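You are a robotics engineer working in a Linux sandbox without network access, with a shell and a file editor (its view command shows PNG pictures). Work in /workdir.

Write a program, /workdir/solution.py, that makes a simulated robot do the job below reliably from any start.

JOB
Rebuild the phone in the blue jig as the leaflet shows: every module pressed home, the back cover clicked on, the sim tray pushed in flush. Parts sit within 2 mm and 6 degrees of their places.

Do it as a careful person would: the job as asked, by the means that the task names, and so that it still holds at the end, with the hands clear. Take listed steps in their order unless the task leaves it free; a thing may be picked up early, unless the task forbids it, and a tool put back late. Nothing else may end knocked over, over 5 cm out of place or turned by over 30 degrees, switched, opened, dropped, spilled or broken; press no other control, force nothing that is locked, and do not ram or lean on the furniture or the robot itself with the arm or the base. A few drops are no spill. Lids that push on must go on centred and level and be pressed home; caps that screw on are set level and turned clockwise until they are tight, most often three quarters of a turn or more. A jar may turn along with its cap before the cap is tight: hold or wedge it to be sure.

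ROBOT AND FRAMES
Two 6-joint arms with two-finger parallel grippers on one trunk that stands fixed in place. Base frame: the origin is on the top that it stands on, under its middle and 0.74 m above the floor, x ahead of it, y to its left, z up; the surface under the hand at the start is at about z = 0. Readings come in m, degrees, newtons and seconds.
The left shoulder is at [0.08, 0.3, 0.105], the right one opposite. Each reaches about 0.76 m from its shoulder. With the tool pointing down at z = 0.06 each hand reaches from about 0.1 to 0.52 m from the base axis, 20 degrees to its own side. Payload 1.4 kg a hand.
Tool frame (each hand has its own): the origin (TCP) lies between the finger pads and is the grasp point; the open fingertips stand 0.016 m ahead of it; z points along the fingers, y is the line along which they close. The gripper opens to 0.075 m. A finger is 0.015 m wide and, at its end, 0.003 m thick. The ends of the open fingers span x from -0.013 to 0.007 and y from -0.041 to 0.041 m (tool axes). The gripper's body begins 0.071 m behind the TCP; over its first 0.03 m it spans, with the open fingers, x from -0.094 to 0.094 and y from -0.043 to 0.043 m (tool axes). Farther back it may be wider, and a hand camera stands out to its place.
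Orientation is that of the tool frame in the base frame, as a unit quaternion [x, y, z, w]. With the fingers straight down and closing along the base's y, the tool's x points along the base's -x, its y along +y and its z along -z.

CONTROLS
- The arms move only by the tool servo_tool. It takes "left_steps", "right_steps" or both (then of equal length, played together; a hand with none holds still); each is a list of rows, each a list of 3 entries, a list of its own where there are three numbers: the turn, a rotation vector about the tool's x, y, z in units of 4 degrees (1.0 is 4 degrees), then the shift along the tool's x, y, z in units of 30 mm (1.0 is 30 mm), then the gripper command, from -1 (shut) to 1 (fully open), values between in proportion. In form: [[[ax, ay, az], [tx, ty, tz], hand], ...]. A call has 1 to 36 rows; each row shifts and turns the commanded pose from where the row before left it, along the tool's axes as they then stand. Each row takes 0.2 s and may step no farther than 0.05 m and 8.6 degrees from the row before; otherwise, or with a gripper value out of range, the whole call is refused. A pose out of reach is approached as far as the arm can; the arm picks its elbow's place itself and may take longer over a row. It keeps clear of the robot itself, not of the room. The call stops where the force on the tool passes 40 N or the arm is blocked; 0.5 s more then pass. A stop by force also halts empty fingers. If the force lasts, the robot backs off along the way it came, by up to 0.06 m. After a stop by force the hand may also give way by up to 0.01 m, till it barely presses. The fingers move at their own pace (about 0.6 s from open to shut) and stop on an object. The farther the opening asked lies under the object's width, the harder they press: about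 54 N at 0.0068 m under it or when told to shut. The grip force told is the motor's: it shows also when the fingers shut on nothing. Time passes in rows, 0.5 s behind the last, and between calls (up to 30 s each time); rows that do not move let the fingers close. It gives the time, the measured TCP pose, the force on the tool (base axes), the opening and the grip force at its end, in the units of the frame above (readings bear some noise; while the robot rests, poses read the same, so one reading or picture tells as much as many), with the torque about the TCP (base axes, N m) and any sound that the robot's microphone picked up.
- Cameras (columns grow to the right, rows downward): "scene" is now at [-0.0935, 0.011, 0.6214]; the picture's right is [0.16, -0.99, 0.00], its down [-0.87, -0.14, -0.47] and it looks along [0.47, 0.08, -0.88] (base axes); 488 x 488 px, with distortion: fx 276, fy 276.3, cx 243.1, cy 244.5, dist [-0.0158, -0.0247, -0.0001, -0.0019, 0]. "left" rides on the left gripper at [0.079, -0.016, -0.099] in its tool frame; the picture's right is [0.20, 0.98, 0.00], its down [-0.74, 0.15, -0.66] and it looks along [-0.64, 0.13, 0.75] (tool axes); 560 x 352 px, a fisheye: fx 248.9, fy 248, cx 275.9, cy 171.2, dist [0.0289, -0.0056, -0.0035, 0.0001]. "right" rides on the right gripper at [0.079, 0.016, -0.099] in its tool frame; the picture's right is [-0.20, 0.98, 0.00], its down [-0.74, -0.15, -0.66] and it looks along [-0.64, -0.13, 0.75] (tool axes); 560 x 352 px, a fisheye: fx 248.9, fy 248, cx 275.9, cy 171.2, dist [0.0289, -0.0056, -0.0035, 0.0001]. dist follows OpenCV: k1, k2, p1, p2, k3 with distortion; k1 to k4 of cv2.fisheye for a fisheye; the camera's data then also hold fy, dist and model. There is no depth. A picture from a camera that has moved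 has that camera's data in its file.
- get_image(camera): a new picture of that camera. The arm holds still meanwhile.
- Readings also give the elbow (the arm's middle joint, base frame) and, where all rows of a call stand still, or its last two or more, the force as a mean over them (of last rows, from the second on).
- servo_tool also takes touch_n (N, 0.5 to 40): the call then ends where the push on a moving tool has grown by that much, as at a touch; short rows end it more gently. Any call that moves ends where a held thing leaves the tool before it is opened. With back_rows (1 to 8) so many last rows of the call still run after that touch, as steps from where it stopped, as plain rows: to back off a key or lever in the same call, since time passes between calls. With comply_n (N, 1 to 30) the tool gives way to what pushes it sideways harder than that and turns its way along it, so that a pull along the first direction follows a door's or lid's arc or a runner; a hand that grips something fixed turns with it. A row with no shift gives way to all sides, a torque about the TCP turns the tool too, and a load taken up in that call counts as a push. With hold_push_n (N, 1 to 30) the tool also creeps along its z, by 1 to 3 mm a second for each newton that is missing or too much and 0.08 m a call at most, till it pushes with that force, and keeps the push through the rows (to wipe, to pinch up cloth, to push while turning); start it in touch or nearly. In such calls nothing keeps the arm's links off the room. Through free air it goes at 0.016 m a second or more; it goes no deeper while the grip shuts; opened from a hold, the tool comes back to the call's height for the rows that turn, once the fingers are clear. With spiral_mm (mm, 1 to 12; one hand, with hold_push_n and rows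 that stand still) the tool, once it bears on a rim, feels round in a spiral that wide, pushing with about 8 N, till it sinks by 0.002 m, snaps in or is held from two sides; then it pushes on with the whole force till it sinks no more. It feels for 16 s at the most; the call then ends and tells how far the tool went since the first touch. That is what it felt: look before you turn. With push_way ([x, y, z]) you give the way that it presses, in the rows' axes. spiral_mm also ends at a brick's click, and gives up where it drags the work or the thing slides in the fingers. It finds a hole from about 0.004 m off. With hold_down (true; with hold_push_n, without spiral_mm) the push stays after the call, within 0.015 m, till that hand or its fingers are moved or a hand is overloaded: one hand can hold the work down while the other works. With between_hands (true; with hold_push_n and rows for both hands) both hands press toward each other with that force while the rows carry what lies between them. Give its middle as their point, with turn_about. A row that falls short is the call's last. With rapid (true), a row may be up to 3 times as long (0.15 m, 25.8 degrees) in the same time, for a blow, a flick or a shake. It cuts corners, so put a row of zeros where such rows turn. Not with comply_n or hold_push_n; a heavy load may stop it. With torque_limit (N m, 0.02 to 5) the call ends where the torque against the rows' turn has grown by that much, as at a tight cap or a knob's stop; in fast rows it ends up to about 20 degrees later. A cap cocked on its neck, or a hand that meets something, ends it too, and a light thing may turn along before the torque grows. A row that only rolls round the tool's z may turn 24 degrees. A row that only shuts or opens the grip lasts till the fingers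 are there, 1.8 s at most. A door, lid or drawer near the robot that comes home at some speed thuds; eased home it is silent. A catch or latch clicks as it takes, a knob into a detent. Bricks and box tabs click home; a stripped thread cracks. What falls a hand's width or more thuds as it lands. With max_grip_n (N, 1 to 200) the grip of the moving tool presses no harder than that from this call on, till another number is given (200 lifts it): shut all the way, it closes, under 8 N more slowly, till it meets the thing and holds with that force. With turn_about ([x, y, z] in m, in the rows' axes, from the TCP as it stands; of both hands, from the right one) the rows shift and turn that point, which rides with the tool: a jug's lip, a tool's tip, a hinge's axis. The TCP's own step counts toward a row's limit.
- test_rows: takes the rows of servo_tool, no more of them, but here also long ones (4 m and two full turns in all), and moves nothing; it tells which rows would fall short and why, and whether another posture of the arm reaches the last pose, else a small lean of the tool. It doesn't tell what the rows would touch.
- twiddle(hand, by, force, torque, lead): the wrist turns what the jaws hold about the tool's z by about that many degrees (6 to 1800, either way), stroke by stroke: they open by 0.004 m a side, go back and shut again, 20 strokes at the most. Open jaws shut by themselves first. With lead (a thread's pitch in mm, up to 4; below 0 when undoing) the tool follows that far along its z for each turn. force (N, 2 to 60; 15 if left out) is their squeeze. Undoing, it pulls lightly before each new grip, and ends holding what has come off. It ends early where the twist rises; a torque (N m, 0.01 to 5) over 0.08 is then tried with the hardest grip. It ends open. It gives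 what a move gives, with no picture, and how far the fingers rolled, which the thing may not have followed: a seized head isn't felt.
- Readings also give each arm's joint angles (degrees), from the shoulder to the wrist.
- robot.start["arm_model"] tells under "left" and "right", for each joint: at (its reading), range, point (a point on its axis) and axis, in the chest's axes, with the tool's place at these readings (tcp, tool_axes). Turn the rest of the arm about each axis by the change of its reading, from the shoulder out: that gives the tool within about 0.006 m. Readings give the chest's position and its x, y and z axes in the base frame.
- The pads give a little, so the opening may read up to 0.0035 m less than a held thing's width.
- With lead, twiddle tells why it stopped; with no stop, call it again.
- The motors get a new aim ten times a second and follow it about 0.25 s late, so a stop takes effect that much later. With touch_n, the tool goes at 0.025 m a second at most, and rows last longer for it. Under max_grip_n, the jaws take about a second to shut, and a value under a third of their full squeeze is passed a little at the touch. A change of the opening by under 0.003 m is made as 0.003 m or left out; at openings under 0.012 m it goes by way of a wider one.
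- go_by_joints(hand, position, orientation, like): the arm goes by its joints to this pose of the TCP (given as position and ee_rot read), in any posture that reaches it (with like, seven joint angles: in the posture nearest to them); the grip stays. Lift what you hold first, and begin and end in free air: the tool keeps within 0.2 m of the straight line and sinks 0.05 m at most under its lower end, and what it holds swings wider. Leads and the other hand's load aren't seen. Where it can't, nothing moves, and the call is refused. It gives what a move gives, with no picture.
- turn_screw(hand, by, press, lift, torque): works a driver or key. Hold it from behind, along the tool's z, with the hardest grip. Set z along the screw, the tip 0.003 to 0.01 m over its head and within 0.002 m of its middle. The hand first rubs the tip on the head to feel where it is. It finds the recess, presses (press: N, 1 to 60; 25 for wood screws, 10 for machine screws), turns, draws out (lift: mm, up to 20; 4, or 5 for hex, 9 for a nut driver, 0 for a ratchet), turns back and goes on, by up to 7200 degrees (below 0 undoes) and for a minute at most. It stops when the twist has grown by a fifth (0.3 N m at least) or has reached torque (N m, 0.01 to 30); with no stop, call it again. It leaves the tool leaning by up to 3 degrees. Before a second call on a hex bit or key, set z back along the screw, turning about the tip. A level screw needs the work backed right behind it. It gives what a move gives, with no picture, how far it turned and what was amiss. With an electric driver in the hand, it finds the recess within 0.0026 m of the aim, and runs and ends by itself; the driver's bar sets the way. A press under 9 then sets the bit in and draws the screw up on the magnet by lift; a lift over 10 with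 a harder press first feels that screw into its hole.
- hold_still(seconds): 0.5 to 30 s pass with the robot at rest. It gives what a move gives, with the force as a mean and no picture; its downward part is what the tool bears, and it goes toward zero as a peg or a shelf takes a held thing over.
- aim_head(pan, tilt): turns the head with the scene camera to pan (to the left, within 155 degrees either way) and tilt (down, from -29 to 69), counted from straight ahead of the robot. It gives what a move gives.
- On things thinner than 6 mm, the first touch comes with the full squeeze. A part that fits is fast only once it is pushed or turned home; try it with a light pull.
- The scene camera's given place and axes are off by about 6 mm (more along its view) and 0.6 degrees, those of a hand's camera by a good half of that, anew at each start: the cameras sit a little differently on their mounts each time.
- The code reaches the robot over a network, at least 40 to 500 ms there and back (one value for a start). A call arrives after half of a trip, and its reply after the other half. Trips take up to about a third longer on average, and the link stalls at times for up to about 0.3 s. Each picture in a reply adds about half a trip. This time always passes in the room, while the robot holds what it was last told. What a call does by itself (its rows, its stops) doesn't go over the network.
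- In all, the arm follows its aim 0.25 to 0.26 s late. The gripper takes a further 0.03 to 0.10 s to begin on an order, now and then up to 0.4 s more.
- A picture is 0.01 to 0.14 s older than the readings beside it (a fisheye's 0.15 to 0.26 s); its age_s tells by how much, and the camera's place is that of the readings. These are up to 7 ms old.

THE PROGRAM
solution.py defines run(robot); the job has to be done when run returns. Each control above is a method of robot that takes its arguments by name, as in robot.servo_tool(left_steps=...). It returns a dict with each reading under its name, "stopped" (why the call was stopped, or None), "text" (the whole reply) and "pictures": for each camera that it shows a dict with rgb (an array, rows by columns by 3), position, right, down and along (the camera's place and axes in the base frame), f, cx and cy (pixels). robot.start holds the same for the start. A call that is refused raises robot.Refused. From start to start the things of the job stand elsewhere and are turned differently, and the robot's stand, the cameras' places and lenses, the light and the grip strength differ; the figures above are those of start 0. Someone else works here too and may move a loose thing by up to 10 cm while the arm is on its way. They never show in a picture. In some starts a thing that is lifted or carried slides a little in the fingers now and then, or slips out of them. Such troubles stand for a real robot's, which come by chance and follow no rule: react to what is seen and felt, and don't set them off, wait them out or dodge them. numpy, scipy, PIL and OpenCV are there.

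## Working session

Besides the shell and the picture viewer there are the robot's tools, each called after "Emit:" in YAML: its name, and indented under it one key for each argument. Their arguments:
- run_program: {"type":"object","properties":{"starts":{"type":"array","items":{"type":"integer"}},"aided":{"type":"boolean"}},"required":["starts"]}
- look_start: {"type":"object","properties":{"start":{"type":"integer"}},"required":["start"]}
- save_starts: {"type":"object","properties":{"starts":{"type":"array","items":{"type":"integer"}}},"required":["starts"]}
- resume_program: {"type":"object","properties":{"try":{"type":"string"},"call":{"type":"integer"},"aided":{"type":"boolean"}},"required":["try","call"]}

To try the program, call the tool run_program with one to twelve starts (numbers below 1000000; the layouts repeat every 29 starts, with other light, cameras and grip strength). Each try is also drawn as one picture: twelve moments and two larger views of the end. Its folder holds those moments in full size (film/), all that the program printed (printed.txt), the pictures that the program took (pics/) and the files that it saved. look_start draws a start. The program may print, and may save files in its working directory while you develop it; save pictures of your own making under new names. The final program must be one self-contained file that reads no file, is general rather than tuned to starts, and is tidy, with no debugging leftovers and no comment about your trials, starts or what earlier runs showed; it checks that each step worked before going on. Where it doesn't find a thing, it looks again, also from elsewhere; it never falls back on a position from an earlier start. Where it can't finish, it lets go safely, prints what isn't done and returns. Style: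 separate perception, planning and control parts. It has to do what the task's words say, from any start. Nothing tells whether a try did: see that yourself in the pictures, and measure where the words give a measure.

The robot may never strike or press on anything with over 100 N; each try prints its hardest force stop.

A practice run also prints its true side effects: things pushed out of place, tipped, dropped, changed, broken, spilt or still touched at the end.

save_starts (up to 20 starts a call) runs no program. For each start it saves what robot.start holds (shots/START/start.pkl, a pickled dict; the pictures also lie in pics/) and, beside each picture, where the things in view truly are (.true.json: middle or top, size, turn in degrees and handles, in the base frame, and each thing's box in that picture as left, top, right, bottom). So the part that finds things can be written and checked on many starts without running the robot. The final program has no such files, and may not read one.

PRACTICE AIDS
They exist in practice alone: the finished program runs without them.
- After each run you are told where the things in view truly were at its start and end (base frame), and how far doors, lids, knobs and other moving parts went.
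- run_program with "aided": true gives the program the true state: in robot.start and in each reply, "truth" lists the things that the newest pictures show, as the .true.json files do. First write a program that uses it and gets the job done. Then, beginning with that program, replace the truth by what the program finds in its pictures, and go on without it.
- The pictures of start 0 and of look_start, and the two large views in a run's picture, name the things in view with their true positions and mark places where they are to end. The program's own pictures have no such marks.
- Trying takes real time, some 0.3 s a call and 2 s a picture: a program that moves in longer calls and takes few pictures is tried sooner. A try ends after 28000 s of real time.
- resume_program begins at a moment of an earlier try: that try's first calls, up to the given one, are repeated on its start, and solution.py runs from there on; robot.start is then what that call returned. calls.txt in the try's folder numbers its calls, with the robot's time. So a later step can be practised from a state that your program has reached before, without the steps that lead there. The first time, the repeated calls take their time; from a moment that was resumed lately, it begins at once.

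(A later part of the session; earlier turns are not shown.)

```bash
cd /workdir && cat src/e_estimate.py src/f_scene.py src/g_control.py dev/harness.py dev/exp1.py build.sh
```

```text
# ----------------------------------------------------------------------------
# Perception: where the arms and the fixtures truly are.
# ----------------------------------------------------------------------------

class Chain:
    """The joints of one arm, as the robot describes them. Works on stacks of angles."""

    ELBOW_UP = (0, 20, 95, 65, 90, 0)

    def __init__(self, model, chest):
        self.used = np.linalg.norm(model["axis"], axis=1) > 0.5
        self.at, self.limits = (np.array(model[key], float)[self.used] for key in ("at", "range"))
        self.points = (np.array(model["point"])[self.used] + chest) * 1000
        self.axes = np.array(model["axis"])[self.used]
        self.axes /= np.linalg.norm(self.axes, axis=1, keepdims=True)
        self.screws = np.zeros((6, 4, 4))
        self.screws[:, :3, :3] = np.cross(np.eye(3), self.axes[:, None])
        self.screws[:, :3, 3] = np.cross(self.points, self.axes)
        self.tool = np.eye(4)
        self.tool[:3, :3] = Rotation.from_matrix(np.transpose(model["tool_axes"])).as_matrix()
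        self.tool[:3, 3] = np.add(model["tcp"], chest) * 1000

    def links(self, angles):
        frames = [np.broadcast_to(np.eye(4), np.shape(angles)[:-1] + (4, 4))]
        for screw, turn in zip(self.screws, np.moveaxis(np.radians(angles - self.at), -1, 0)[..., None, None]):
            frames.append(frames[-1] @ (np.eye(4) + np.sin(turn) * screw + (1 - np.cos(turn)) * (screw @ screw)))
        return frames

    def forward(self, angles):
        return self.links(angles)[-1] @ self.tool

    def solve(self, goals, seed=None):
        """Angles that put the tool at the goals, limits aside; nan where there are none."""
        shape, goals = np.shape(goals)[:-2], np.reshape(goals, (-1, 4, 4))
        angles = np.tile(np.array(self.ELBOW_UP if seed is None else seed, float), (len(goals), 1))
        if seed is None:
            reach = goals[:, :3, 3] - self.points[0]
            angles[:, 0] = self.axes[0, 2] * np.degrees(np.arctan2(reach[:, 1], reach[:, 0]))
            left = turn_of(np.linalg.inv(self.forward(angles)) @ goals)
            angles[:, 5] = left @ self.tool[:3, :3].T @ self.axes[5]
        for _ in range(20):
            frames = self.links(angles)
            tool = frames[-1] @ self.tool
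            error = np.c_[goals[:, :3, 3] - tool[:, :3, 3], turn_of(goals @ np.linalg.inv(tool))]
            if abs(error).max() < 1e-4:
                break
            columns = []
            for frame, point, axis in zip(frames, self.points, self.axes):
                axis, lever = frame[:, :3, :3] @ axis, tool[:, :3, 3] - (frame @ [*point, 1])[:, :3]
                columns.append(np.c_[np.radians(np.cross(axis, lever)), axis])
            slope = np.stack(columns, 1)
            step = np.linalg.solve(slope @ slope.transpose(0, 2, 1) + 1e-4 * np.eye(6), slope @ error[..., None])[..., 0]
            angles += step / np.maximum(abs(step).max(1, keepdims=True) / 25, 1)
        angles[abs(error).max(1) > 0.05] = np.nan
        return wrap(angles).reshape(shape + (6,))

    def room(self, angles):
        """Degrees to the nearest joint limit."""
        return np.nan_to_num(np.minimum(angles - self.limits[:, 0], self.limits[:, 1] - angles).min(-1), nan=-180)


class Estimate:
    """Kalman filter over the arms' errors and the fixtures' places. An arm has joint
    offsets, a shifted foot, a shifted tip, and play that changes with each move."""

    ARM_DOUBT = np.r_[[1.5] * 3, [2.5] * 3, 3, 3, 3, 0.8, 0.8, 0.3, 1.5, 1.5, 1.5, 0.4, 0.4, 0.4]
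    PLAY = np.array([0.5, 0.5, 0.3, 0.18, 0.18, 0.18])
    PLACE_DOUBT = np.array([10, 10, 0.3, 2.5])

    def __init__(self, chains):
        self.chains = chains
        sizes = {**{side: 24 for side in chains}, **{name: 4 for name in FIXTURES}}
        ends = np.cumsum(list(sizes.values()))
        self.slots = {name: np.arange(end - size, end) for (name, size), end in zip(sizes.items(), ends)}
        self.state = np.zeros(ends[-1])
        self.covariance = np.diag(np.r_[np.tile(np.r_[self.ARM_DOUBT, self.PLAY], len(chains)),
                                        np.tile(self.PLACE_DOUBT, len(FIXTURES))] ** 2)

    def put(self, fixture, place):
        """Start anew with a fixture at a roughly known place."""
        slot = self.slots[fixture]
        self.state[slot] = place[0, 3], place[1, 3], 0, yaw_of(place)
        self.covariance[slot] = self.covariance[:, slot] = 0
        self.covariance[slot, slot] = self.PLACE_DOUBT ** 2

    def place(self, fixture, state=None):
        return flat_pose(*(self.state if state is None else state)[self.slots[fixture]])

    def _errors(self, side, state=None):
        offsets, foot, tip, play = (self.state if state is None else state)[self.slots[side]].reshape(4, 6)
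        base = pose(self.chains[side].points[0])
        return offsets, base @ pose(foot[:3], foot[3:]) @ inverse(base), TIP_IN_TOOL @ pose(*(tip + play).reshape(2, 3))

    def tip(self, side, angles, state=None):
        """True pose of the fingertips at these joint readings."""
        offsets, foot, tip = self._errors(side, state)
        return foot @ self.chains[side].forward(angles + offsets) @ tip

    def angles(self, side, tips):
        """Joint readings at which the fingertips truly are at these poses."""
        offsets, foot, tip = self._errors(side)
        return self.chains[side].solve(inverse(foot) @ np.asarray(tips) @ inverse(tip)) - offsets

    def stir(self, side, distance):
        """A move of this length renews the play, the more the longer it is."""
        play, kept = self.slots[side][-6:], np.exp(-(distance / 40) ** 2)
        self.state[play] *= kept
        self.covariance[play] *= kept
        self.covariance[:, play] *= kept
        self.covariance[play, play] += max(1 - kept ** 2, 0.5) * self.PLAY ** 2

    def _linearise(self, side, angles, fixture, seen):
        def misfit(state):
            return twist_of(inverse(self.tip(side, angles, state)) @ self.place(fixture, state) @ seen)
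        error, slope = misfit(self.state), np.zeros((6, len(self.state)))
        for index in np.r_[self.slots[side], self.slots[fixture]]:
            slope[:, index] = (misfit(self.state + 0.01 * np.eye(len(self.state))[index]) - error) / 0.01
        return error, slope

    def doubt(self, side, angles, fixture):
        """Standard deviations of the tip's shift and turn relative to a fixture."""
        _, slope = self._linearise(side, angles, fixture, inverse(self.place(fixture)) @ self.tip(side, angles))
        return np.sqrt(np.diag(slope @ self.covariance @ slope.T))

    def observe(self, side, angles, fixture, seen, noise):
        """Take in the tip's pose in a fixture's frame, with its covariance in the tip's axes.
        Returns how many standard deviations off it was."""
        before = self.state.copy()
        for _ in range(2):
            error, slope = self._linearise(side, angles, fixture, seen)
            error += slope @ (before - self.state)
            firmness = np.linalg.inv(slope @ self.covariance @ slope.T + noise)
            gain = self.covariance @ slope.T @ firmness
            self.state = before - gain @ error
        self.covariance -= gain @ slope @ self.covariance
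        self.covariance = (self.covariance + self.covariance.T) / 2
        return float(np.sqrt(error @ firmness @ error))


# ----------------------------------------------------------------------------
# Perception: what lies where.
# ----------------------------------------------------------------------------

WORK_AREA = (40, 600, -450, 500)


@dataclass
class Whereabouts:
    """A part's pose on its `holder`: a fixture's name, "table", or a hand's side."""
    holder: str
    pose: np.ndarray


class Scene:
    GOOD_MATCH = 0.62

    def __init__(self, robot, estimate):
        self.robot, self.estimate = robot, estimate
        self.lens = Lens(robot.start["pictures"]["scene"])
        self.parts = {part: Whereabouts(part.rest, flat_pose(*part.post[:2], POST_TOP))
                      for part in LEAFLET_ORDER if part.rest}

    def solids_of(self, fixture, without=None):
        return FIXTURES[fixture] + [solid for part, where in self.parts.items()
                                    if where.holder == fixture and part is not without
                                    for solid in moved(part.solids, where.pose)]

    def place_of(self, part):
        where = self.parts[part]
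        return where.pose if where.holder == "table" else self.estimate.place(where.holder) @ where.pose

    def find_from_afar(self, picture, solids):
        """Best place of a large thing in a picture of the scene camera, and how well it fits."""
        image, camera = picture["rgb"].astype(np.float32), camera_pose(picture)
        height = np.median([solid.points[:, 2].mean() for solid in solids])
        places = propose_places(self.lens, image, camera, solids, WORK_AREA, min(height, 16), 3, 3)
        bodies = [Body(solids, inverse(camera) @ flat_pose(x, y, 0, yaw), (8, 8, 0.5, 0.1, 0.1, 5))
                  for x, y, yaw, score in places if score > 0.75 * places[0][3]]
        for body in bodies:
            align_body(self.lens, image, [body], body, 5, 1)
            fit_bodies(self.lens, image, [body], 5)
        best = max(bodies, key=lambda body: body.match)
        place = camera @ best.pose
        return flat_pose(*place[:2, 3], 0, yaw_of(place)), best.match

    def calibrate(self, hand, image):
        """Find the open fingers in a picture of their own camera."""
        fingers = Body(finger_solids(hand.opening), hand.mount, (5, 5, 5, 0.3, 0.3, 0.3), (0, 0, -10))
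        palm = Body(PALM, hand.mount, mask=True)
        for reach, scale in ((24, 2), (6, 1)):
            align_body(hand.lens, image, [fingers, palm], fingers, reach, scale)
            palm.pose = fingers.pose
        fit_bodies(hand.lens, image, [fingers, palm], 8)
        if fingers.match > 0.75:
            hand.mount = fingers.pose
        return fingers.match > 0.75

    def look(self, hand, fixture, part=None, freedom=None):
        """Take a picture with a hand's camera, learn from it where the hand is relative to
        a fixture, and fit a part that is in view. Returns the fitted bodies."""
        image = hand.picture()
        view = inverse(hand.camera)
        place = self.estimate.place(fixture)
        doubt = self.estimate.doubt(hand.side, hand.angles, fixture)
        shift, turn = max(2.0, 2 * doubt[:3].max()), max(1.0, 2 * doubt[3:].max())
        pivot = (inverse(place) @ hand.tip)[:3, 3]
        anchor = Body(self.solids_of(fixture, part), view @ place, (shift,) * 3 + (turn,) * 3, pivot)
        bodies = [anchor, Body(finger_solids(hand.opening, 0.3) + PALM, hand.mount, mask=True)]
        subject = None
        if part is not None:
            where = self.parts[part]
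            held = where.holder == hand.side
            subject = Body(part.solids, hand.mount @ where.pose if held else view @ self.place_of(part))
            bodies.append(subject)
        stages = [(60, 3), (16, 2), (6, 1)] if shift > 6 else [(16, 2), (6, 1)] if shift > 3 else [(6, 1)]
        for reach, scale in stages:
            align_body(hand.lens, image, bodies if subject is None or held else bodies[:2], anchor, reach, scale)
        if subject is not None and not held:
            subject.pose = anchor.pose @ inverse(place) @ self.place_of(part)
        fit_bodies(hand.lens, image, bodies, 5)
        if anchor.match > self.GOOD_MATCH:
            seen = inverse(anchor.pose) @ hand.mount
            axes = np.kron(np.eye(2), seen[:3, :3])
            noise = 9 * axes.T @ anchor.covariance @ axes + 0.04 ** 2 * np.eye(6)
            anchor.surprise = self.estimate.observe(hand.side, hand.angles, fixture, seen, noise)
        if subject is not None:
            if not held:
                subject.pose = anchor.pose @ inverse(self.estimate.place(fixture)) @ self.place_of(part)
            subject.freedom, anchor.freedom = freedom, None
            fit_bodies(hand.lens, image, bodies, 6)
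        self.last = image, bodies
        return anchor, subject


# ----------------------------------------------------------------------------
# Control: one hand, moved in true coordinates.
# ----------------------------------------------------------------------------

class Trouble(Exception):
    """A step did not work."""


class Hand:
    ROWS_PER_CALL = 36

    def __init__(self, robot, side, estimate):
        self.robot, self.side, self.estimate = robot, side, estimate
        self.chain = estimate.chains[side]
        self._read(robot.start)
        picture = robot.start["pictures"][side]
        self.lens = Lens(picture)
        self.mount = inverse(camera_pose(picture)) @ self.reading @ TIP_IN_TOOL
        self.asked_opening = self.opening

    def _read(self, reply):
        self.reading = np.eye(4)
        self.reading[:3, :3] = Rotation.from_quat(reply[f"{self.side}_ee_rot"]).as_matrix()
        self.reading[:3, 3] = np.multiply(reply[f"{self.side}_position"], 1000)
        self.angles = self.chain.solve(self.reading, np.array(reply[f"{self.side}_joint angles"])[self.chain.used])
        self.opening = reply[f"{self.side}_opening"] * 1000
        self.force = np.array(reply[f"{self.side}_force"])
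        self.reply = reply

    @property
    def tip(self):
        return self.estimate.tip(self.side, self.angles)

    @property
    def camera(self):
        return self.tip @ inverse(self.mount)

    def picture(self):
        return self.robot.get_image(camera=self.side)["pictures"][self.side]["rgb"].astype(np.float32)

    def _play(self, tools, **options):
        """Run through tool poses, given as the arm reads them, one to a row."""
        grip = float(np.clip(2 * self.asked_opening / WIDEST - 1, -1, 1))
        for first in range(0, len(tools), self.ROWS_PER_CALL):
            batch = tools[first:first + self.ROWS_PER_CALL]
            steps = [inverse(a) @ b for a, b in zip([self.reading] + batch, batch)]
            rows = [[(turn_of(step) / 4).tolist(), (step[:3, 3] / 30).tolist(), grip] for step in steps]
            self._read(self.robot.servo_tool(**{f"{self.side}_steps": rows}, **options))
            if self.reply["stopped"]:
                break
        return self.reply["stopped"]

    def _path(self, tips, pace):
        """Rows along straight lines, turning the way that the joints allow."""
        ends = self.estimate.angles(self.side, tips)
        if np.isnan(ends).any():
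            raise Trouble(f"the {self.side} hand cannot reach so far")
        tools = []
        for start, end in zip([self.angles, *ends], ends):
            samples = self.chain.forward(np.linspace(start, end, 9))
            turn = 8 * np.linalg.norm(turn_of(np.linalg.inv(samples[:-1]) @ samples[1:]), axis=1).max()
            here, there = samples[[0, -1], :3, 3]
            count = int(max(np.linalg.norm(there - here) / pace, turn / 7.5)) + 1
            line = self.chain.forward(np.linspace(start, end, count + 1))
            line[:, :3, 3] = np.linspace(here, there, count + 1)
            tools += list(line[1:])
        return tools

    def move(self, *tips, opening=None, pace=30.0, rest=1, **options):
        """Move through true tip poses. Returns why it stopped early, if it did."""
        if opening is not None:
            self.asked_opening = opening
        step = twist_of(inverse(self.tip) @ tips[-1])
        self.estimate.stir(self.side, np.linalg.norm(step[:3]) + 2 * np.linalg.norm(step[3:]))
        tools = self._path(tips, pace)
        return self._play(tools + tools[-1:] * rest, **options)

    def grip(self, opening, force=None, rows=1):
        self.asked_opening = opening
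        self._play([self.reading] * rows, **({} if force is None else {"max_grip_n": force}))


import pickle, time
np.set_printoptions(suppress=True, linewidth=220, precision=2)
LOG = open('log.txt', 'w')
def log(*a): print(*a, file=LOG, flush=True)
class Spy:
    def __init__(s, robot): s.r = robot; s.start = robot.start; s.Refused = robot.Refused; s.n = 0; s.pics = 0; s.rec = []; s.truth = robot.start.get('truth')
    def __getattr__(s, name):
        def call(**k):
            t = time.time(); r = getattr(s.r, name)(**k); s.n += 1
            if r.get('truth'): s.truth = r['truth']
            s.rec.append((name, k, {a: b for a, b in r.items()}))
            if name == 'get_image': s.pics += 1; log('   #%d picture %d %s' % (s.n, s.pics, k['camera'])); return r
            h = 'left' if 'left_steps' in k or k.get('hand') == 'left' else 'right'
            extra = [l for l in r['text'].split('\n') if not l.startswith(('clock', 'left_', 'right_', 'chest', 'head', 'left joints', 'right joints'))]
            log('   #%d %s %s rows %d %s t=%.1f F=%s op=%.1f gf=%s' % (s.n, name[:5], h, len(k.get(h + '_steps', [])), {a: b for a, b in k.items() if not a.endswith('_steps')} or '', r['clock'], r[h + '_force'], r[h + '_opening'] * 1000, r[h + '_grip_force']), r['stopped'] or '', extra or '', r.get('sound', ''))
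            return r
        return call
    def save(s): pickle.dump(dict(start=s.start, rec=s.rec), open('rec.pkl', 'wb'))
def snap(scene, hand, name, focus=None, k=3):
    image, bodies = scene.last
    w = window_of(hand.lens, [focus or bodies[0]], 25 if focus else 8)
    if min(p.stop - p.start for p in w) < 8: return
    s = Comparison(hand.lens, image, bodies, w)
    im = np.hstack([((a.clip(0, 255) / 255) ** 0.7 * 255)[::-1, ::-1, ::-1] for a in (s.seen, s.model)]).astype(np.uint8)
    cv2.imwrite(name + '.png', cv2.resize(im, None, fx=k, fy=k, interpolation=cv2.INTER_CUBIC))
def true_of(robot, name):
    for t in robot.truth or []:
        if name in t['name']: return np.array(t['centre']) * 1000, (t['yaw'] + 270) % 360 - 180, t['tilt'], np.array(t['foot_top_z']) * 1000
def run(robot):
    robot = Spy(robot)
    try: main(robot)
    finally: robot.save()
def main(robot):
    chains = {h: Chain(robot.start['arm_model'][h], robot.start['chest position']) for h in ('left', 'right')}
    E = Estimate(chains); S = Scene(robot, E); H = {h: Hand(robot, h, E) for h in chains}
    for n in FIXTURES:
        p, m = S.find_from_afar(robot.start['pictures']['scene'], S.solids_of(n)); E.put(n, p); log(n, twist_of(p), m)
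    for h in H.values(): log(h.side, S.calibrate(h, robot.start['pictures'][h.side]['rgb'].astype(np.float32)), inverse(h.mount)[:3, 3])
    def look(h, f, goal=None, **k):
        t = time.time(); before = h.tip; a, b = S.look(h, f, **k)
        log('look', f, 'match %.2f' % a.match, 'surprise %.1f' % getattr(a, 'surprise', -1), 'jump', twist_of(inverse(before) @ h.tip), 'tip', twist_of(inverse(E.place(f)) @ h.tip)[:3], '' if goal is None else twist_of(inverse(goal()) @ h.tip), '%.1fs' % (time.time() - t))
        return a, b
    def servo(h, f, goal, n=3, tol=0.35, **k):
        for i in range(n):
            h.move(goal(), **k); look(h, f, goal)
            if np.linalg.norm(twist_of(inverse(goal()) @ h.tip)[:3]) < tol: break
    def probe(h, part, pt, yaw, w, zs):
        base = lambda z: (lambda: S.place_of(part) @ hand_pose((pt[0], pt[1], z), yaw))
        h.move(base(16)(), opening=w + 5); look(h, part.rest, base(16))
        for z in zs:
            servo(h, part.rest, base(z), 3 if z == zs[0] else 2, opening=w + 5, pace=8)
            z0 = (inverse(S.place_of(part)) @ h.tip)[2, 3]
            h.grip(max(w - 14, 0), 10, 5); log('PROBE', part.name, pt, yaw, 'z %.2f' % z0, 'opening %.1f' % h.opening, h.reply[h.side + '_grip_force'])
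            h.grip(w + 5)
        h.move(base(18)())
    def touch(h, f, place, yaw):
        h.move(place @ hand_pose((0, 0, 14), yaw), opening=0); look(h, f)
        servo(h, f, lambda: place @ hand_pose((0, 0, 3), yaw), 2)
        h.move(place @ hand_pose((0, 0, -6), yaw), pace=0.7, touch_n=3); look(h, f); log('TOUCH', twist_of(inverse(place) @ h.tip)[:3])
        h.move(place @ hand_pose((0, 0, 18), yaw))
    h = H['right']
    for pt, yaw in (((0, 0, 70), 0), ((0, 10, 45), 70), ((20, -20, 45), -40)):
        h.move(E.place('module rest') @ hand_pose(pt, yaw)); look(h, 'module rest')
    touch(h, 'module rest', E.place('module rest') @ flat_pose(20, 30, 5.4), 0)
    probe(h, PORT_BOARD, (0, 0), 0, 12, (5, 3.3, 2.2, 0.5))
    probe(h, PORT_BOARD, (-17, 0), 0, 12, (3.3,))
    probe(h, LINK_STRIP, (0, 0), 90, 9, (3.5, 1.5))
    probe(h, LINK_STRIP, (0, 34), 90, 9, (3.5,))
    touch(h, 'module rest', S.place_of(BATTERY) @ flat_pose(0, 0, 6), 0)
    h.move(hand_pose((250, -330, 110), 0), opening=75)
    h = H['left']
    for pt, yaw in (((0, 0, 70), 0), ((0, -10, 45), -70), ((20, 20, 45), 40)):
        h.move(E.place('board rest') @ hand_pose(pt, yaw)); look(h, 'board rest')
    probe(h, LARGE_CAMERA, (0, 0), 0, 13, (7, 5.8, 4))
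    probe(h, MAIN_BOARD, (-10, 0), 0, 32, (2.7, 0.6))
    probe(h, SHIELD_PLATE, (0, 0), 0, 22, (2.2, 1))
    touch(h, 'board rest', S.place_of(SIM_TRAY) @ flat_pose(0, 0, 1.5), 0)
    h.move(E.place('jig') @ hand_pose((0, 20, 60), 0)); look(h, 'jig')
    touch(h, 'jig', E.place('jig') @ flat_pose(0, 29, 28), 0)
    touch(h, 'jig', E.place('jig') @ flat_pose(-5, -12, 25.4), 0)
    touch(h, 'jig', E.place('jig') @ flat_pose(0, -57, 25.4), 0)
    log(E.state)
#!/bin/bash
# build.sh [experiment]  : with an argument appends the harness and dev/<experiment>.py
cd /workdir
cat src/*.py > solution.py
if [ -n "$1" ]; then cat dev/harness.py dev/$1.py >> solution.py; fi
python -m py_compile solution.py && rm -rf __pycache__
```

```bash
cd /workdir && cut -c1-220 runs/006_start1/log.txt | head -150
```

```text
jig [329.34  22.32   0.     0.     0.    -0.6 ] 0.8947451710700989
board rest [357.12 256.16   0.     0.     0.     1.41] 0.9082404971122742
module rest [ 348.21 -192.29    0.      0.      0.     15.61] 0.8704336285591125
left True [  81.1   -13.46 -118.17]
right True [  82.07   17.43 -121.8 ]
   #1 servo right rows 6  t=6.0 F=[1.9, 0.7, 0.3] op=75.0 gf=0.1   
   #2 picture 1 right
look module rest match 0.89 surprise 2.0 jump [-16.13   3.42  -1.62  -0.48  -4.6    1.83] tip [ 8.82  6.1  71.08]  2.4s
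   #3 servo right rows 11  t=10.0 F=[0.4, 0.3, 0.0] op=75.0 gf=0.1   
   #4 picture 2 right
look module rest match 0.89 surprise 1.4 jump [ 1.16  1.38  0.35  0.27 -0.18  0.43] tip [ 1.23  8.63 44.34]  1.9s
   #5 servo right rows 16  t=14.7 F=[1.3, 1.0, -0.1] op=75.0 gf=0.0   
   #6 picture 3 right
look module rest match 0.85 surprise 2.1 jump [-0.7   0.86  0.3  -0.1  -0.37  0.2 ] tip [ 20.49 -19.06  44.26]  2.8s
   #7 servo right rows 7  t=17.6 F=[0.4, -0.3, -0.1] op=0.0 gf=40.2   
   #8 picture 4 right
look module rest match 0.87 surprise 2.6 jump [-2.05 -0.15  0.94 -0.01  0.14 -0.01] tip [18.56 27.92 20.68]  1.4s
   #9 servo right rows 2  t=19.4 F=[4.0, 1.8, 1.8] op=0.0 gf=40.2   
   #10 picture 5 right
look module rest match 0.87 surprise 1.2 jump [-0.04  0.42  0.11  0.03  0.02  0.08] tip [18.39 28.7   8.38] [-0.99 -0.26  0.04 -0.01  0.07  0.  ] 1.7s
   #11 servo right rows 2  t=21.2 F=[1.6, -0.4, 0.6] op=0.0 gf=40.0   
   #12 picture 6 right
look module rest match 0.87 surprise 0.6 jump [-0.1   0.06 -0.04  0.01  0.02 -0.04] tip [18.22 28.85  8.02] [-0.81 -0.11  0.4   0.    0.1  -0.03] 2.0s
   #13 servo right rows 14 {'touch_n': 3} t=23.7 F=[1.3, -0.1, 0.0] op=0.0 gf=39.8 stopped in row 5 (right hand): the force on the tool changed by as much as was asked; the commanded pose now lies on the row's line, as f
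   #14 picture 7 right
look module rest match 0.87 surprise 1.1 jump [ 0.03  0.23  0.05  0.01  0.01 -0.11] tip [17.99 29.14  8.08]  1.7s
TOUCH [0.6  0.19 2.67]
   #15 servo right rows 2  t=25.6 F=[0.5, 0.8, 0.0] op=0.0 gf=40.5   
   #16 servo right rows 5  t=27.4 F=[1.0, 1.2, -1.1] op=16.9 gf=0.1   
   #17 picture 8 right
look module rest match 0.90 surprise 1.2 jump [ 0.22  0.46  0.21 -0.11 -0.02 -0.02] tip [-42.16 -39.87  30.46] [-2.94  2.23 -0.46 -0.16 -0.42 -0.31] 2.0s
   #18 servo right rows 3  t=29.4 F=[0.4, 0.6, 0.1] op=16.9 gf=0.1   
   #19 picture 9 right
look module rest match 0.89 surprise 1.2 jump [-0.    0.24 -0.04 -0.03 -0.01 -0.09] tip [-46.13 -41.78  20.72] [ 1.03  0.32 -1.72 -0.16 -0.32 -0.35] 1.5s
   #20 servo right rows 2  t=31.3 F=[-0.5, 0.5, 0.1] op=16.9 gf=0.2   
   #21 picture 10 right
look module rest match 0.88 surprise 1.1 jump [ 0.11 -0.24  0.12 -0.01 -0.02 -0.05] tip [-46.16 -42.17  18.87] [ 1.06 -0.07  0.13  0.06  0.38  0.08] 1.6s
   #22 servo right rows 2  t=33.2 F=[0.8, 0.5, 0.5] op=16.9 gf=0.0   
   #23 picture 11 right
look module rest match 0.87 surprise 0.9 jump [ 0.16 -0.06  0.08 -0.05  0.01 -0.06] tip [-44.23 -42.5   18.44] [-0.87 -0.4   0.56  0.06 -0.06  0.01] 1.7s
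   #24 servo right rows 5 {'max_grip_n': 10} t=36.1 F=[-0.5, 0.6, 0.3] op=7.6 gf=7.0   
PROBE port board (0, 0) 0 z 4.44 opening 7.6 7.0
   #25 servo right rows 1  t=37.3 F=[0.4, -0.3, 0.3] op=16.5 gf=0.2   
   #26 servo right rows 2  t=38.4 F=[0.2, 1.0, 0.8] op=16.5 gf=0.0   
   #27 picture 12 right
look module rest match 0.85 surprise 2.0 jump [-0.03 -0.18 -0.15 -0.19  0.03 -0.07] tip [-45.05 -42.88  17.35] [-0.05 -0.78 -0.05 -0.25  0.07  0.04] 2.4s
   #28 servo right rows 2  t=40.3 F=[-0.2, -0.1, 0.8] op=16.5 gf=0.0   
   #29 picture 13 right
look module rest match 0.85 surprise 0.8 jump [ 0.05 -0.07  0.01 -0.08  0.03 -0.02] tip [-45.09 -42.94  17.34] [-0.01 -0.84 -0.04 -0.34  0.1   0.01] 1.5s
   #30 servo right rows 5 {'max_grip_n': 10} t=43.2 F=[0.4, 0.1, 1.6] op=7.4 gf=10.6   
PROBE port board (0, 0) 0 z 3.34 opening 7.4 10.6
   #31 servo right rows 1  t=44.4 F=[-0.2, -0.6, 1.1] op=17.5 gf=0.0   
   #32 servo right rows 2  t=45.5 F=[-2.4, -1.2, -1.3] op=17.5 gf=0.1   
   #33 picture 14 right
look module rest match 0.87 surprise 2.8 jump [ 0.06 -0.56  0.23 -0.02 -0.09  0.21] tip [-45.17 -42.38  15.07] [ 0.07 -0.28  1.13  0.   -0.29  0.24] 1.5s
   #34 servo right rows 2  t=47.4 F=[-0.1, 0.2, 0.0] op=17.5 gf=0.1   
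   #35 picture 15 right
look module rest match 0.87 surprise 1.0 jump [ 0.02  0.12  0.08  0.06 -0.06  0.08] tip [-45.66 -42.32  15.16] [ 0.56 -0.22  1.04 -0.06 -0.25  0.32] 1.5s
   #36 servo right rows 5 {'max_grip_n': 10} t=50.5 F=[-1.1, -0.1, -0.3] op=10.6 gf=18.9   
PROBE port board (0, 0) 0 z 1.16 opening 10.6 18.9
   #37 servo right rows 1  t=51.5 F=[0.3, 0.0, 0.1] op=16.5 gf=0.0   
   #38 servo right rows 2  t=52.7 F=[-0.8, -0.8, 0.1] op=16.5 gf=0.1   
   #39 picture 16 right
look module rest match 0.87 surprise 0.8 jump [-0.11 -0.01  0.05  0.   -0.03  0.08] tip [-45.73 -42.3   14.68] [ 0.63 -0.2  -0.18 -0.1   0.17 -0.18] 1.5s
   #40 servo right rows 2  t=54.5 F=[-0.7, -1.1, -0.5] op=16.5 gf=0.0   
   #41 picture 17 right
look module rest match 0.87 surprise 0.6 jump [ 0.04 -0.2   0.01  0.01 -0.01  0.01] tip [-45.42 -42.16  14.8 ] [ 0.32 -0.06 -0.3  -0.08  0.05 -0.06] 1.4s
   #42 servo right rows 5 {'max_grip_n': 10} t=57.4 F=[0.4, -0.6, 1.0] op=10.4 gf=21.1   
PROBE port board (0, 0) 0 z 0.80 opening 10.4 21.1
   #43 servo right rows 1  t=58.8 F=[-0.7, -0.5, 0.3] op=16.5 gf=0.2   
   #44 servo right rows 2  t=60.0 F=[0.2, -0.3, -0.6] op=16.5 gf=0.0   
   #45 servo right rows 2  t=61.2 F=[0.8, 0.3, 0.8] op=16.5 gf=0.1   
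   #46 picture 18 right
look module rest match 0.89 surprise 1.1 jump [-0.17  0.01 -0.12 -0.09 -0.01 -0.16] tip [-60.76 -40.97  31.3 ] [-1.34  1.13 -1.3  -0.02 -0.25 -0.18] 1.5s
   #47 servo right rows 3  t=63.3 F=[0.2, -0.3, 0.5] op=16.5 gf=0.0   
   #48 picture 19 right
look module rest match 0.87 surprise 1.4 jump [ 0.22  0.21  0.07 -0.01  0.03 -0.09] tip [-62.37 -40.94  19.93] [ 0.27  1.16 -2.63  0.07 -0.66 -0.24] 1.9s
   #49 servo right rows 2  t=65.2 F=[-1.7, -0.1, 0.3] op=16.5 gf=0.0   
   #50 picture 20 right
look module rest match 0.87 surprise 1.1 jump [-0.19 -0.12  0.03 -0.04  0.02 -0.03] tip [-63.53 -42.02  15.38] [ 1.43  0.08  1.92 -0.13  0.73 -0.27] 1.5s
   #51 servo right rows 2  t=67.0 F=[0.2, 0.0, -0.3] op=16.5 gf=0.0   
   #52 picture 21 right
look module rest match 0.87 surprise 1.0 jump [ 0.09  0.23  0.03 -0.03  0.04 -0.07] tip [-61.8  -42.31  16.17] [-0.3  -0.21  1.13 -0.08  0.08  0.23] 1.4s
   #53 servo right rows 5 {'max_grip_n': 10} t=70.1 F=[0.7, 0.2, -0.1] op=7.6 gf=6.9   
PROBE port board (-17, 0) 0 z 2.17 opening 7.6 6.9
   #54 servo right rows 1  t=71.1 F=[-0.5, -0.4, -0.3] op=16.5 gf=0.1   
   #55 servo right rows 2  t=72.3 F=[1.4, -1.3, 1.1] op=16.5 gf=0.0   
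   #56 servo right rows 14  t=75.9 F=[-1.3, -1.0, 0.0] op=13.7 gf=0.1   
   #57 picture 22 right
look module rest match 0.87 surprise 1.6 jump [-0.07 -0.51  0.21  0.1   0.29  0.06] tip [61.12  1.83 32.29] [ 2.17 -0.82 -2.29  0.77  0.33  0.91] 2.8s
   #58 servo right rows 3  t=78.0 F=[2.7, 1.9, 0.1] op=13.7 gf=0.0   
   #59 picture 23 right
look module rest match 0.86 surprise 3.2 jump [-1.49 -0.12  0.07  0.01  0.13 -0.05] tip [60.63  4.1  17.46] [-0.1  -0.33  0.04 -0.25  0.27 -0.07] 1.8s
   #60 servo right rows 5 {'max_grip_n': 10} t=80.9 F=[1.3, 0.4, 1.2] op=7.0 gf=25.2   
PROBE link strip (0, 0) 90 z 3.46 opening 7.0 25.2
   #61 servo right rows 1  t=81.9 F=[0.9, 0.4, 0.8] op=14.1 gf=0.0   
   #62 servo right rows 2  t=83.1 F=[0.5, 0.3, 0.3] op=14.1 gf=0.1   
   #63 picture 24 right
look module rest match 0.83 surprise 1.1 jump [-0.07  0.07  0.14  0.07 -0.06 -0.07] tip [60.05  5.3  15.52] [-1.3   0.25 -0.02 -0.23 -0.04 -0.4 ] 1.8s
   #64 servo right rows 2  t=85.1 F=[-1.8, -0.9, -1.1] op=14.1 gf=0.0   
   #65 picture 25 right
look module rest match 0.84 surprise 1.7 jump [-0.58  0.02 -0.06 -0.03 -0.   -0.06] tip [59.55  4.54 14.22] [-0.54  0.75  1.28 -0.1  -0.03 -0.04] 1.8s
   #66 servo right rows 5 {'max_grip_n': 10} t=88.1 F=[1.5, -0.2, 0.0] op=7.8 gf=7.3   
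PROBE link strip (0, 0) 90 z 0.22 opening 7.8 7.3
   #67 servo right rows 1  t=89.3 F=[-0.2, -0.6, -0.8] op=13.9 gf=0.1   
   #68 servo right rows 2  t=90.5 F=[0.6, -0.1, 0.7] op=13.9 gf=0.1   
   #69 servo right rows 3  t=91.9 F=[-1.1, -1.1, -0.2] op=13.9 gf=0.0   
   #70 picture 26 right
look module rest match 0.85 surprise 2.3 jump [ 0.84 -0.1   0.13 -0.   -0.22 -0.14] tip [60.82 36.38 32.54] [ 1.62 -0.52 -2.54  0.64 -0.22 -0.  ] 1.7s
   #71 servo right rows 3  t=94.0 F=[-4.5, -3.3, -1.2] op=13.9 gf=0.0   
   #72 picture 27 right
look module rest match 0.85 surprise 3.0 jump [-0.14  0.64  0.39 -0.03 -0.14  0.04] tip [60.03 37.74 18.4 ] [ 0.26  0.27 -0.9  -0.1  -0.13  0.03] 1.9s
   #73 servo right rows 2  t=95.9 F=[-1.0, -1.1, -0.6] op=13.9 gf=0.1   
   #74 picture 28 right
look module rest match 0.86 surprise 2.3 jump [-0.48 -0.43 -0.21 -0.03 -0.08  0.02] tip [60.68 38.03 16.84] [-0.03 -0.38  0.66 -0.31 -0.07  0.05] 1.7s
   #75 servo right rows 2  t=97.8 F=[1.6, -0.2, -0.3] op=13.9 gf=0.1   
   #76 picture 29 right
look module rest match 0.86 surprise 1.2 jump [-0.05  0.19 -0.24  0.02 -0.   -0.01] tip [60.6  38.1  15.85] [-0.1  -0.3   1.65 -0.11 -0.21  0.03] 1.7s
   #77 servo right rows 5 {'max_grip_n': 10} t=100.6 F=[0.2, 0.1, -0.3] op=7.2 gf=20.7   
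PROBE link strip (0, 34) 90 z 1.85 opening 7.2 20.7
   #78 servo right rows 1  t=101.8 F=[-1.0, -1.0, 0.2] op=14.3 gf=0.1   
   #79 servo right rows 2  t=103.0 F=[-1.2, 0.3, 0.1] op=14.3 gf=0.1   
   #80 servo right rows 14  t=106.6 F=[-1.1, 0.0, -1.8] op=0.0 gf=3.3   
   #81 picture 30 right
look module rest match 0.87 surprise 1.6 jump [-0.27  0.36  0.06 -0.11 -0.16 -0.13] tip [-45.54  25.61  34.76]  1.9s
   #82 servo right rows 2  t=108.5 F=[1.7, 1.2, 0.3] op=0.0 gf=3.1   
   #83 picture 31 right
look module rest match 0.85 surprise 1.2 jump [ 0.36  0.01  0.05 -0.08  0.03  0.01] tip [-46.98  23.8   24.45] [ 0.61 -0.42 -1.45 -0.22 -0.44 -0.02] 1.5s
   #84 servo right rows 2  t=110.4 F=[-0.3, -0.5, -0.2] op=0.0 gf=4.0   
   #85 picture 32 right
look module rest match 0.85 surprise 0.8 jump [-0.18 -0.11 -0.07  0.   -0.05  0.02] tip [-47.05  23.76  22.39] [ 0.69 -0.46  0.61 -0.09  0.22  0.47] 1.9s
   #86 servo right rows 14 {'touch_n': 3} t=113.1 F=[-0.8, 0.8, -0.7] op=0.0 gf=3.4 stopped in row 6 (right hand): the force on the tool changed by as much as was asked; the commanded pose now lies on the row's line, as 
   #87 picture 33 right
look module rest match 0.85 surprise 0.5 jump [ 0.01 -0.08 -0.05 -0.04 -0.02  0.02] tip [-46.95  23.76  22.43]  2.0s
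TOUCH [-0.58 -0.48  2.43]
   #88 servo right rows 2  t=115.0 F=[-3.2, -2.5, -1.7] op=0.0 gf=2.7   
   #89 servo right rows 7  t=117.2 F=[0.3, -0.5, -0.7] op=74.7 gf=0.0   
   #90 servo left rows 4  t=118.8 F=[2.3, -0.6, 0.6] op=75.0 gf=0.1   
   #91 picture 34 left
look board rest match 0.86 surprise 2.0 jump [ 3.06  5.28 -2.42 -1.69  1.69  1.24] tip [12.05  5.38 70.61]  2.1s
   #92 servo left rows 11  t=122.8 F=[1.0, -0.7, 0.4] op=75.0 gf=0.0   
   #93 picture 35 left
look board rest match 0.87 surprise 1.4 jump [ 2.32 -0.28 -0.12 -0.12 -0.02  0.06] tip [ 0.87 -7.16 45.72]  1.6s
   #94 servo left rows 16  t=127.5 F=[-3.9, 1.3, -0.7] op=75.0 gf=0.0   
   #95 picture 36 left
look board rest match 0.84 surprise 1.6 jump [ 1.23  1.27 -0.16  0.25 -0.19  0.06] tip [17.79 17.33 45.68]  2.0s
   #96 servo left rows 7  t=130.5 F=[3.4, 0.1, 0.1] op=17.7 gf=0.0   
   #97 picture 37 left
look board rest match 0.81 surprise 2.0 jump [ 1.33  1.06 -0.01  0.17  0.3   0.51] tip [18.81 38.61 31.99] [-0.81  2.61 -1.99  0.21 -0.45 -0.65] 1.6s
   #98 servo left rows 3  t=132.5 F=[0.2, 0.5, 0.7] op=17.7 gf=0.0   
```

```bash
cd /workdir && cut -c1-200 runs/006_start1/log.txt | tail -n +151; grep -m1 "stopped in row" runs/006_start1/log.txt
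```

```text
   #99 picture 38 left
look board rest match 0.81 surprise 2.6 jump [-0.24  0.57 -0.18  0.01  0.04 -0.01] tip [18.29 35.86 21.65] [-0.29 -0.14 -0.65  0.31  0.03 -0.04] 1.6s
   #100 servo left rows 2  t=134.4 F=[-0.2, -0.4, 0.4] op=17.7 gf=0.1   
   #101 picture 39 left
look board rest match 0.81 surprise 0.7 jump [ 0.14 -0.08  0.06 -0.03  0.02 -0.  ] tip [17.61 34.96 19.83] [ 0.39 -1.04  1.17 -0.07  0.04  0.32] 1.8s
   #102 servo left rows 2  t=136.2 F=[-0.5, -0.5, -0.4] op=17.7 gf=0.0   
   #103 picture 40 left
look board rest match 0.80 surprise 3.2 jump [-0.22 -0.8  -0.1  -0.   -0.08  0.19] tip [16.93 34.93 20.18] [ 1.07 -1.07  0.82 -0.07  0.41  0.14] 1.7s
   #104 servo left rows 5 {'max_grip_n': 10} t=139.2 F=[0.7, 0.3, -0.4] op=12.3 gf=10.6   
PROBE large camera (0, 0) 0 z 6.18 opening 12.3 10.6
   #105 servo left rows 1  t=140.7 F=[-0.6, 0.5, 0.1] op=18.2 gf=0.0   
   #106 servo left rows 2  t=142.0 F=[0.8, -0.2, 0.4] op=18.2 gf=0.0   
   #107 picture 41 left
look board rest match 0.80 surprise 2.0 jump [ 0.39 -0.41  0.11 -0.01  0.08  0.08] tip [18.37 35.39 19.59] [-0.37 -0.61  0.21 -0.08 -0.07  0.13] 1.9s
   #108 servo left rows 2  t=143.9 F=[0.5, -0.5, 0.4] op=18.2 gf=0.1   
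   #109 picture 42 left
look board rest match 0.79 surprise 0.3 jump [-0.   -0.08  0.01 -0.02  0.02  0.02] tip [18.38 35.41 19.59] [-0.38 -0.59  0.21 -0.1  -0.06  0.15] 1.4s
   #110 servo left rows 5 {'max_grip_n': 10} t=146.8 F=[0.5, -0.2, -0.7] op=12.3 gf=10.7   
PROBE large camera (0, 0) 0 z 5.59 opening 12.3 10.7
   #111 servo left rows 1  t=148.0 F=[0.0, -0.3, -0.6] op=18.2 gf=0.1   
   #112 servo left rows 2  t=149.2 F=[1.1, 0.9, 0.0] op=18.2 gf=0.0   
   #113 picture 43 left
look board rest match 0.79 surprise 0.8 jump [-0.17 -0.01 -0.05  0.   -0.08 -0.02] tip [17.28 35.63 18.36] [ 0.72 -0.37 -0.36 -0.1   0.09  0.14] 1.6s
   #114 servo left rows 2  t=151.0 F=[-0.2, -0.1, 0.3] op=18.2 gf=0.1   
   #115 picture 44 left
look board rest match 0.79 surprise 1.0 jump [ 0.05 -0.11  0.14 -0.03  0.03 -0.08] tip [18.05 36.07 17.18] [-0.05  0.07  0.82 -0.12 -0.23 -0.17] 1.8s
   #116 servo left rows 5 {'max_grip_n': 10} t=153.9 F=[-0.5, -0.3, -0.1] op=12.2 gf=13.7   
PROBE large camera (0, 0) 0 z 3.18 opening 12.2 13.7
   #117 servo left rows 1  t=155.1 F=[0.3, -0.4, -0.4] op=18.2 gf=0.1   
   #118 servo left rows 2  t=156.3 F=[-0.1, -0.2, -0.8] op=18.2 gf=0.0   
   #119 servo left rows 4  t=157.9 F=[1.8, -0.4, -0.5] op=37.2 gf=0.0   
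   #120 picture 45 left
look board rest match 0.87 surprise 1.2 jump [-0.75 -0.02 -0.51  0.01  0.09 -0.38] tip [-55.26  30.53  33.35] [ 0.26  0.53 -3.35  0.17  0.11  0.1 ] 1.8s
   #121 servo left rows 4  t=160.2 F=[-0.8, 0.3, -0.1] op=37.2 gf=0.1   
   #122 picture 46 left
look board rest match 0.86 surprise 1.0 jump [-0.22 -0.12 -0.01  0.08  0.04  0.01] tip [-54.41  30.36  18.64] [-0.59  0.36 -1.94 -0.1  -0.44 -0.02] 2.1s
   #123 servo left rows 2  t=162.1 F=[-0.2, 0.5, 0.6] op=37.2 gf=0.0   
   #124 picture 47 left
look board rest match 0.88 surprise 1.3 jump [ 0.25 -0.21  0.   -0.03 -0.01  0.11] tip [-54.45  29.61  16.46] [-0.55 -0.39  0.24 -0.02 -0.22 -0.02] 1.5s
   #125 servo left rows 2  t=164.1 F=[-0.3, -0.3, -0.6] op=37.2 gf=0.2   
   #126 picture 48 left
look board rest match 0.88 surprise 1.0 jump [-0.3   0.02 -0.08 -0.04 -0.02  0.03] tip [-55.24  29.67  15.78] [ 0.24 -0.33  0.92 -0.06  0.1   0.02] 1.6s
   #127 servo left rows 5 {'max_grip_n': 10} t=167.2 F=[-0.8, 0.3, -0.5] op=31.2 gf=13.4   
PROBE main board (-10, 0) 0 z 1.78 opening 31.2 13.4
   #128 servo left rows 1  t=168.3 F=[0.6, -0.2, 0.0] op=37.2 gf=0.0   
   #129 servo left rows 2  t=169.6 F=[0.6, 0.5, -0.1] op=37.2 gf=0.1   
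   #130 picture 49 left
look board rest match 0.85 surprise 2.2 jump [ 0.04 -0.06 -0.37 -0.12  0.02  0.08] tip [-55.18  29.8   15.95] [ 0.18 -0.2  -1.35 -0.18  0.12  0.1 ] 1.8s
   #131 servo left rows 2  t=171.4 F=[-0.6, 0.3, 0.5] op=37.2 gf=0.0   
   #132 picture 50 left
look board rest match 0.86 surprise 2.0 jump [ 0.41 -0.33 -0.11 -0.14 -0.06  0.06] tip [-55.38  29.84  14.67] [ 0.38 -0.16 -0.07 -0.32  0.07  0.04] 1.2s
   #133 servo left rows 5 {'max_grip_n': 10} t=174.3 F=[0.4, -0.4, -0.4] op=31.5 gf=10.7   
PROBE main board (-10, 0) 0 z 0.67 opening 31.5 10.7
   #134 servo left rows 1  t=175.8 F=[-0.1, -0.8, 0.8] op=36.7 gf=0.1   
   #135 servo left rows 2  t=177.0 F=[0.2, 0.0, 0.0] op=36.7 gf=0.2   
   #136 servo left rows 4  t=178.6 F=[-0.7, 0.7, 0.7] op=27.6 gf=0.0   
   #137 picture 51 left
look board rest match 0.85 surprise 1.2 jump [ 0.31  0.28  0.03 -0.1   0.04  0.19] tip [-55.19 -27.5   31.37] [ 0.19  0.7  -1.37  0.16 -0.29 -0.13] 1.7s
   #138 servo left rows 3  t=180.7 F=[-0.4, -0.8, 0.8] op=27.6 gf=0.1   
   #139 picture 52 left
look board rest match 0.82 surprise 0.8 jump [-0.09  0.09  0.05 -0.01  0.07  0.  ] tip [-53.35 -28.06  17.2 ] [-1.65  0.14 -1.   -0.07  0.    0.19] 1.3s
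   #140 servo left rows 2  t=182.5 F=[0.2, 0.0, 1.0] op=27.6 gf=0.1   
   #141 picture 53 left
look board rest match 0.81 surprise 0.7 jump [-0.   -0.08  0.08  0.04 -0.04  0.02] tip [-55.1  -27.93  15.86] [ 0.1   0.27  0.34 -0.15  0.19  0.34] 1.3s
   #142 servo left rows 2  t=184.4 F=[0.6, -0.2, 0.2] op=27.6 gf=0.0   
   #143 picture 54 left
look board rest match 0.80 surprise 1.3 jump [ 0.02 -0.38  0.08  0.01 -0.03  0.08] tip [-54.93 -28.24  15.77] [-0.07 -0.04  0.43 -0.13  0.16 -0.04] 1.4s
   #144 servo left rows 5 {'max_grip_n': 10} t=187.3 F=[-0.5, -0.1, -0.2] op=21.3 gf=12.1   
PROBE shield plate (0, 0) 0 z 1.77 opening 21.3 12.1
   #145 servo left rows 1  t=188.5 F=[-0.1, 0.8, -0.2] op=27.4 gf=0.0   
   #146 servo left rows 2  t=189.7 F=[-0.9, 0.0, 0.6] op=27.4 gf=0.1   
   #147 picture 55 left
look board rest match 0.80 surprise 1.3 jump [-0.25  0.27 -0.18  0.01  0.03 -0.  ] tip [-55.08 -28.23  15.04] [ 0.08 -0.03 -0.04 -0.12  0.06 -0.16] 1.4s
   #148 servo left rows 5 {'max_grip_n': 10} t=192.6 F=[-0.8, -0.3, 1.4] op=21.7 gf=7.0   
PROBE shield plate (0, 0) 0 z 1.04 opening 21.7 7.0
   #149 servo left rows 1  t=193.8 F=[-0.7, 0.2, -0.6] op=26.6 gf=0.1   
   #150 servo left rows 2  t=194.9 F=[-0.1, 0.1, -0.5] op=26.6 gf=0.0   
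   #151 servo left rows 3  t=196.4 F=[3.4, -0.8, 1.0] op=11.6 gf=0.0   
   #152 picture 56 left
look board rest match 0.83 surprise 2.5 jump [-0.39 -0.07  0.2   0.02  0.3   0.11] tip [  2.63 -29.74  31.48]  1.6s
   #153 servo left rows 2  t=198.3 F=[0.3, 0.1, 0.7] op=0.0 gf=0.1   
   #154 picture 57 left
look board rest match 0.82 surprise 2.1 jump [ 0.13 -0.53 -0.24  0.08  0.06  0.03] tip [  3.35 -28.12  20.38] [-1.03 -0.11 -1.88 -0.06 -0.   -0.05] 1.8s
   #155 servo left rows 2  t=200.3 F=[0.0, -0.2, 0.7] op=0.0 gf=0.1   
   #156 picture 58 left
look board rest match 0.83 surprise 1.1 jump [ 0.18 -0.25 -0.08  0.08  0.03  0.04] tip [  2.67 -27.4   19.27] [-0.32  0.61 -0.77  0.14  0.15  0.1 ] 1.6s
   #157 servo left rows 16 {'touch_n': 3} t=202.8 F=[0.9, 0.0, 0.2] op=0.0 gf=0.0 stopped in row 4 (left hand): the force on the tool changed by as much as was asked; the commanded pose now lies on th
   #158 picture 59 left
look board rest match 0.82 surprise 1.8 jump [-0.2  -0.06  0.26  0.12  0.07  0.05] tip [  2.4  -27.35  17.52]  1.8s
TOUCH [0.1  0.65 2.02]
   #159 servo left rows 2  t=204.8 F=[0.7, -0.5, -0.1] op=0.0 gf=0.0   
   #160 servo left rows 8  t=207.2 F=[-0.9, 1.3, 0.0] op=0.0 gf=0.0   
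   #161 picture 60 left
look jig match 0.91 surprise 1.7 jump [-2.49  1.59 -0.28 -0.15 -0.1  -0.33] tip [16.99 19.17 63.12]  2.1s
   #162 servo left rows 2  t=209.6 F=[3.1, -1.1, 0.4] op=0.0 gf=0.1   
   #163 picture 61 left
look jig match 0.92 surprise 2.7 jump [ 0.32  0.06  0.58 -0.15 -0.18  0.05] tip [ 0.61 29.53 40.61]  1.9s
   #164 servo left rows 2  t=211.6 F=[0.9, -0.7, 0.0] op=0.0 gf=0.2   
   #165 picture 62 left
look jig match 0.92 surprise 1.7 jump [ 0.21 -0.19 -0.28  0.08 -0.08  0.03] tip [-0.39 29.54 31.45] [ 0.76  0.17 -0.49 -0.16 -0.06  0.05] 1.6s
   #166 servo left rows 2  t=213.5 F=[4.2, -3.7, 0.8] op=0.0 gf=0.2   
   #167 picture 63 left
look jig match 0.92 surprise 5.0 jump [ 1.09 -0.97  0.39 -0.04  0.06  0.17] tip [-0.19 28.54 30.99] [ 0.55 -0.73 -0.04  0.14 -0.11 -0.01] 1.5s
   #168 servo left rows 15 {'touch_n': 3} t=216.1 F=[0.1, -0.6, 1.2] op=0.0 gf=0.0 stopped in row 5 (left hand): the force on the tool changed by as much as was asked; the commanded pose now lies on t
   #169 picture 64 left
look jig match 0.92 surprise 2.1 jump [-0.2   0.3  -0.36  0.03  0.02  0.04] tip [-0.2  28.54 30.27]  1.5s
TOUCH [-0.58 -0.75  2.31]
   #170 servo left rows 2  t=218.0 F=[0.5, 0.2, -1.3] op=0.0 gf=0.1   
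   #171 servo left rows 3  t=219.4 F=[-1.0, 0.2, -0.5] op=0.0 gf=0.0   
   #172 picture 65 left
look jig match 0.89 surprise 0.8 jump [-0.13 -0.03  0.06  0.09 -0.06  0.06] tip [ -3.53 -12.69  41.93]  1.5s
   #173 servo left rows 2  t=221.5 F=[-2.1, 3.4, -0.1] op=0.0 gf=0.0   
   #174 picture 66 left
look jig match 0.89 surprise 1.4 jump [ 0.14  0.22  0.17  0.05 -0.02 -0.08] tip [ -5.33 -11.63  30.24] [ 0.32  0.29 -1.85  0.26 -0.34  0.06] 1.7s
   #175 servo left rows 2  t=223.4 F=[0.9, -1.6, 1.2] op=0.0 gf=0.1   
   #176 picture 67 left
look jig match 0.88 surprise 2.9 jump [ 0.56 -0.54  0.17 -0.05  0.1   0.18] tip [ -4.78 -12.24  27.44] [-0.24 -0.36  0.95 -0.12 -0.01  0.01] 1.6s
   #177 servo left rows 13 {'touch_n': 3} t=225.5 F=[0.8, 0.5, 0.6] op=0.0 gf=0.0 stopped in row 3 (left hand): the force on the tool changed by as much as was asked; the commanded pose now lies on th
   #178 picture 68 left
look jig match 0.88 surprise 1.8 jump [-0.47  0.3  -0.04  0.   -0.05 -0.07] tip [ -4.77 -12.33  27.2 ]  1.7s
TOUCH [ 0.22 -0.44  1.8 ]
   #179 servo left rows 2  t=227.4 F=[0.6, -1.2, -0.1] op=0.0 gf=0.0   
   #180 servo left rows 3  t=228.8 F=[-2.3, 0.8, -1.5] op=0.0 gf=0.0   
   #181 picture 69 left
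look jig match 0.87 surprise 1.0 jump [-0.2  -0.22  0.3   0.05  0.06  0.03] tip [  0.47 -57.43  43.69]  1.6s
   #182 servo left rows 2  t=230.8 F=[-0.8, 0.8, -1.1] op=0.0 gf=0.1   
   #183 picture 70 left
look jig match 0.86 surprise 2.0 jump [ 0.04 -0.43  0.3   0.02 -0.02  0.13] tip [  0.51 -57.5   28.95] [-0.51 -0.6  -0.53 -0.12 -0.08 -0.01] 1.6s
   #184 servo left rows 2  t=232.6 F=[-0.8, 1.1, -1.1] op=0.0 gf=0.0   
   #185 picture 71 left
look jig match 0.86 surprise 2.7 jump [ 0.82 -0.3   0.02 -0.09 -0.    0.07] tip [ -0.82 -57.24  27.74] [ 0.83 -0.32  0.69 -0.1   0.27  0.06] 1.5s
   #186 servo left rows 13 {'touch_n': 3} t=234.7 F=[-1.3, 0.4, 0.1] op=0.0 gf=0.0 stopped in row 3 (left hand): the force on the tool changed by as much as was asked; the commanded pose now lies on t
   #187 picture 72 left
look jig match 0.86 surprise 0.9 jump [-0.   -0.23  0.02 -0.01 -0.07  0.04] tip [ -0.82 -57.24  27.54]  2.0s
TOUCH [-0.83 -0.32  2.12]
   #188 servo left rows 2  t=236.7 F=[-0.3, 0.2, -0.6] op=0.0 gf=0.0   
[  -0.22    0.68    0.51    1.22    1.62   -1.69    2.71   -0.35    2.71   -0.2    -0.62    0.02    1.36   -0.16   -0.76    0.19    0.19    0.05    0.65   -0.79    0.35   -0.03   -0.05    0.19    0.13
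   -3.88   -0.8     2.21   -0.76   -0.18   -0.17   -0.44   -0.6    -0.01    2.14    0.45   -0.07    0.06   -0.07    0.03    0.      0.     -0.     -0.     -0.      0.    316.35   23.91   -0.04    0.75
    0.01    2.33  356.61 -190.24    0.     16.86]
   #13 servo right rows 14 {'touch_n': 3} t=23.7 F=[1.3, -0.1, 0.0] op=0.0 gf=39.8 stopped in row 5 (right hand): the force on the tool changed by as much as was asked; the commanded pose now lies on the row's line, as far along as the tool got ["stopped in row 5 (right hand): the force on the tool changed by as much as was asked; the commanded pose now lies on the row's line, as far along as the tool got"] 
```

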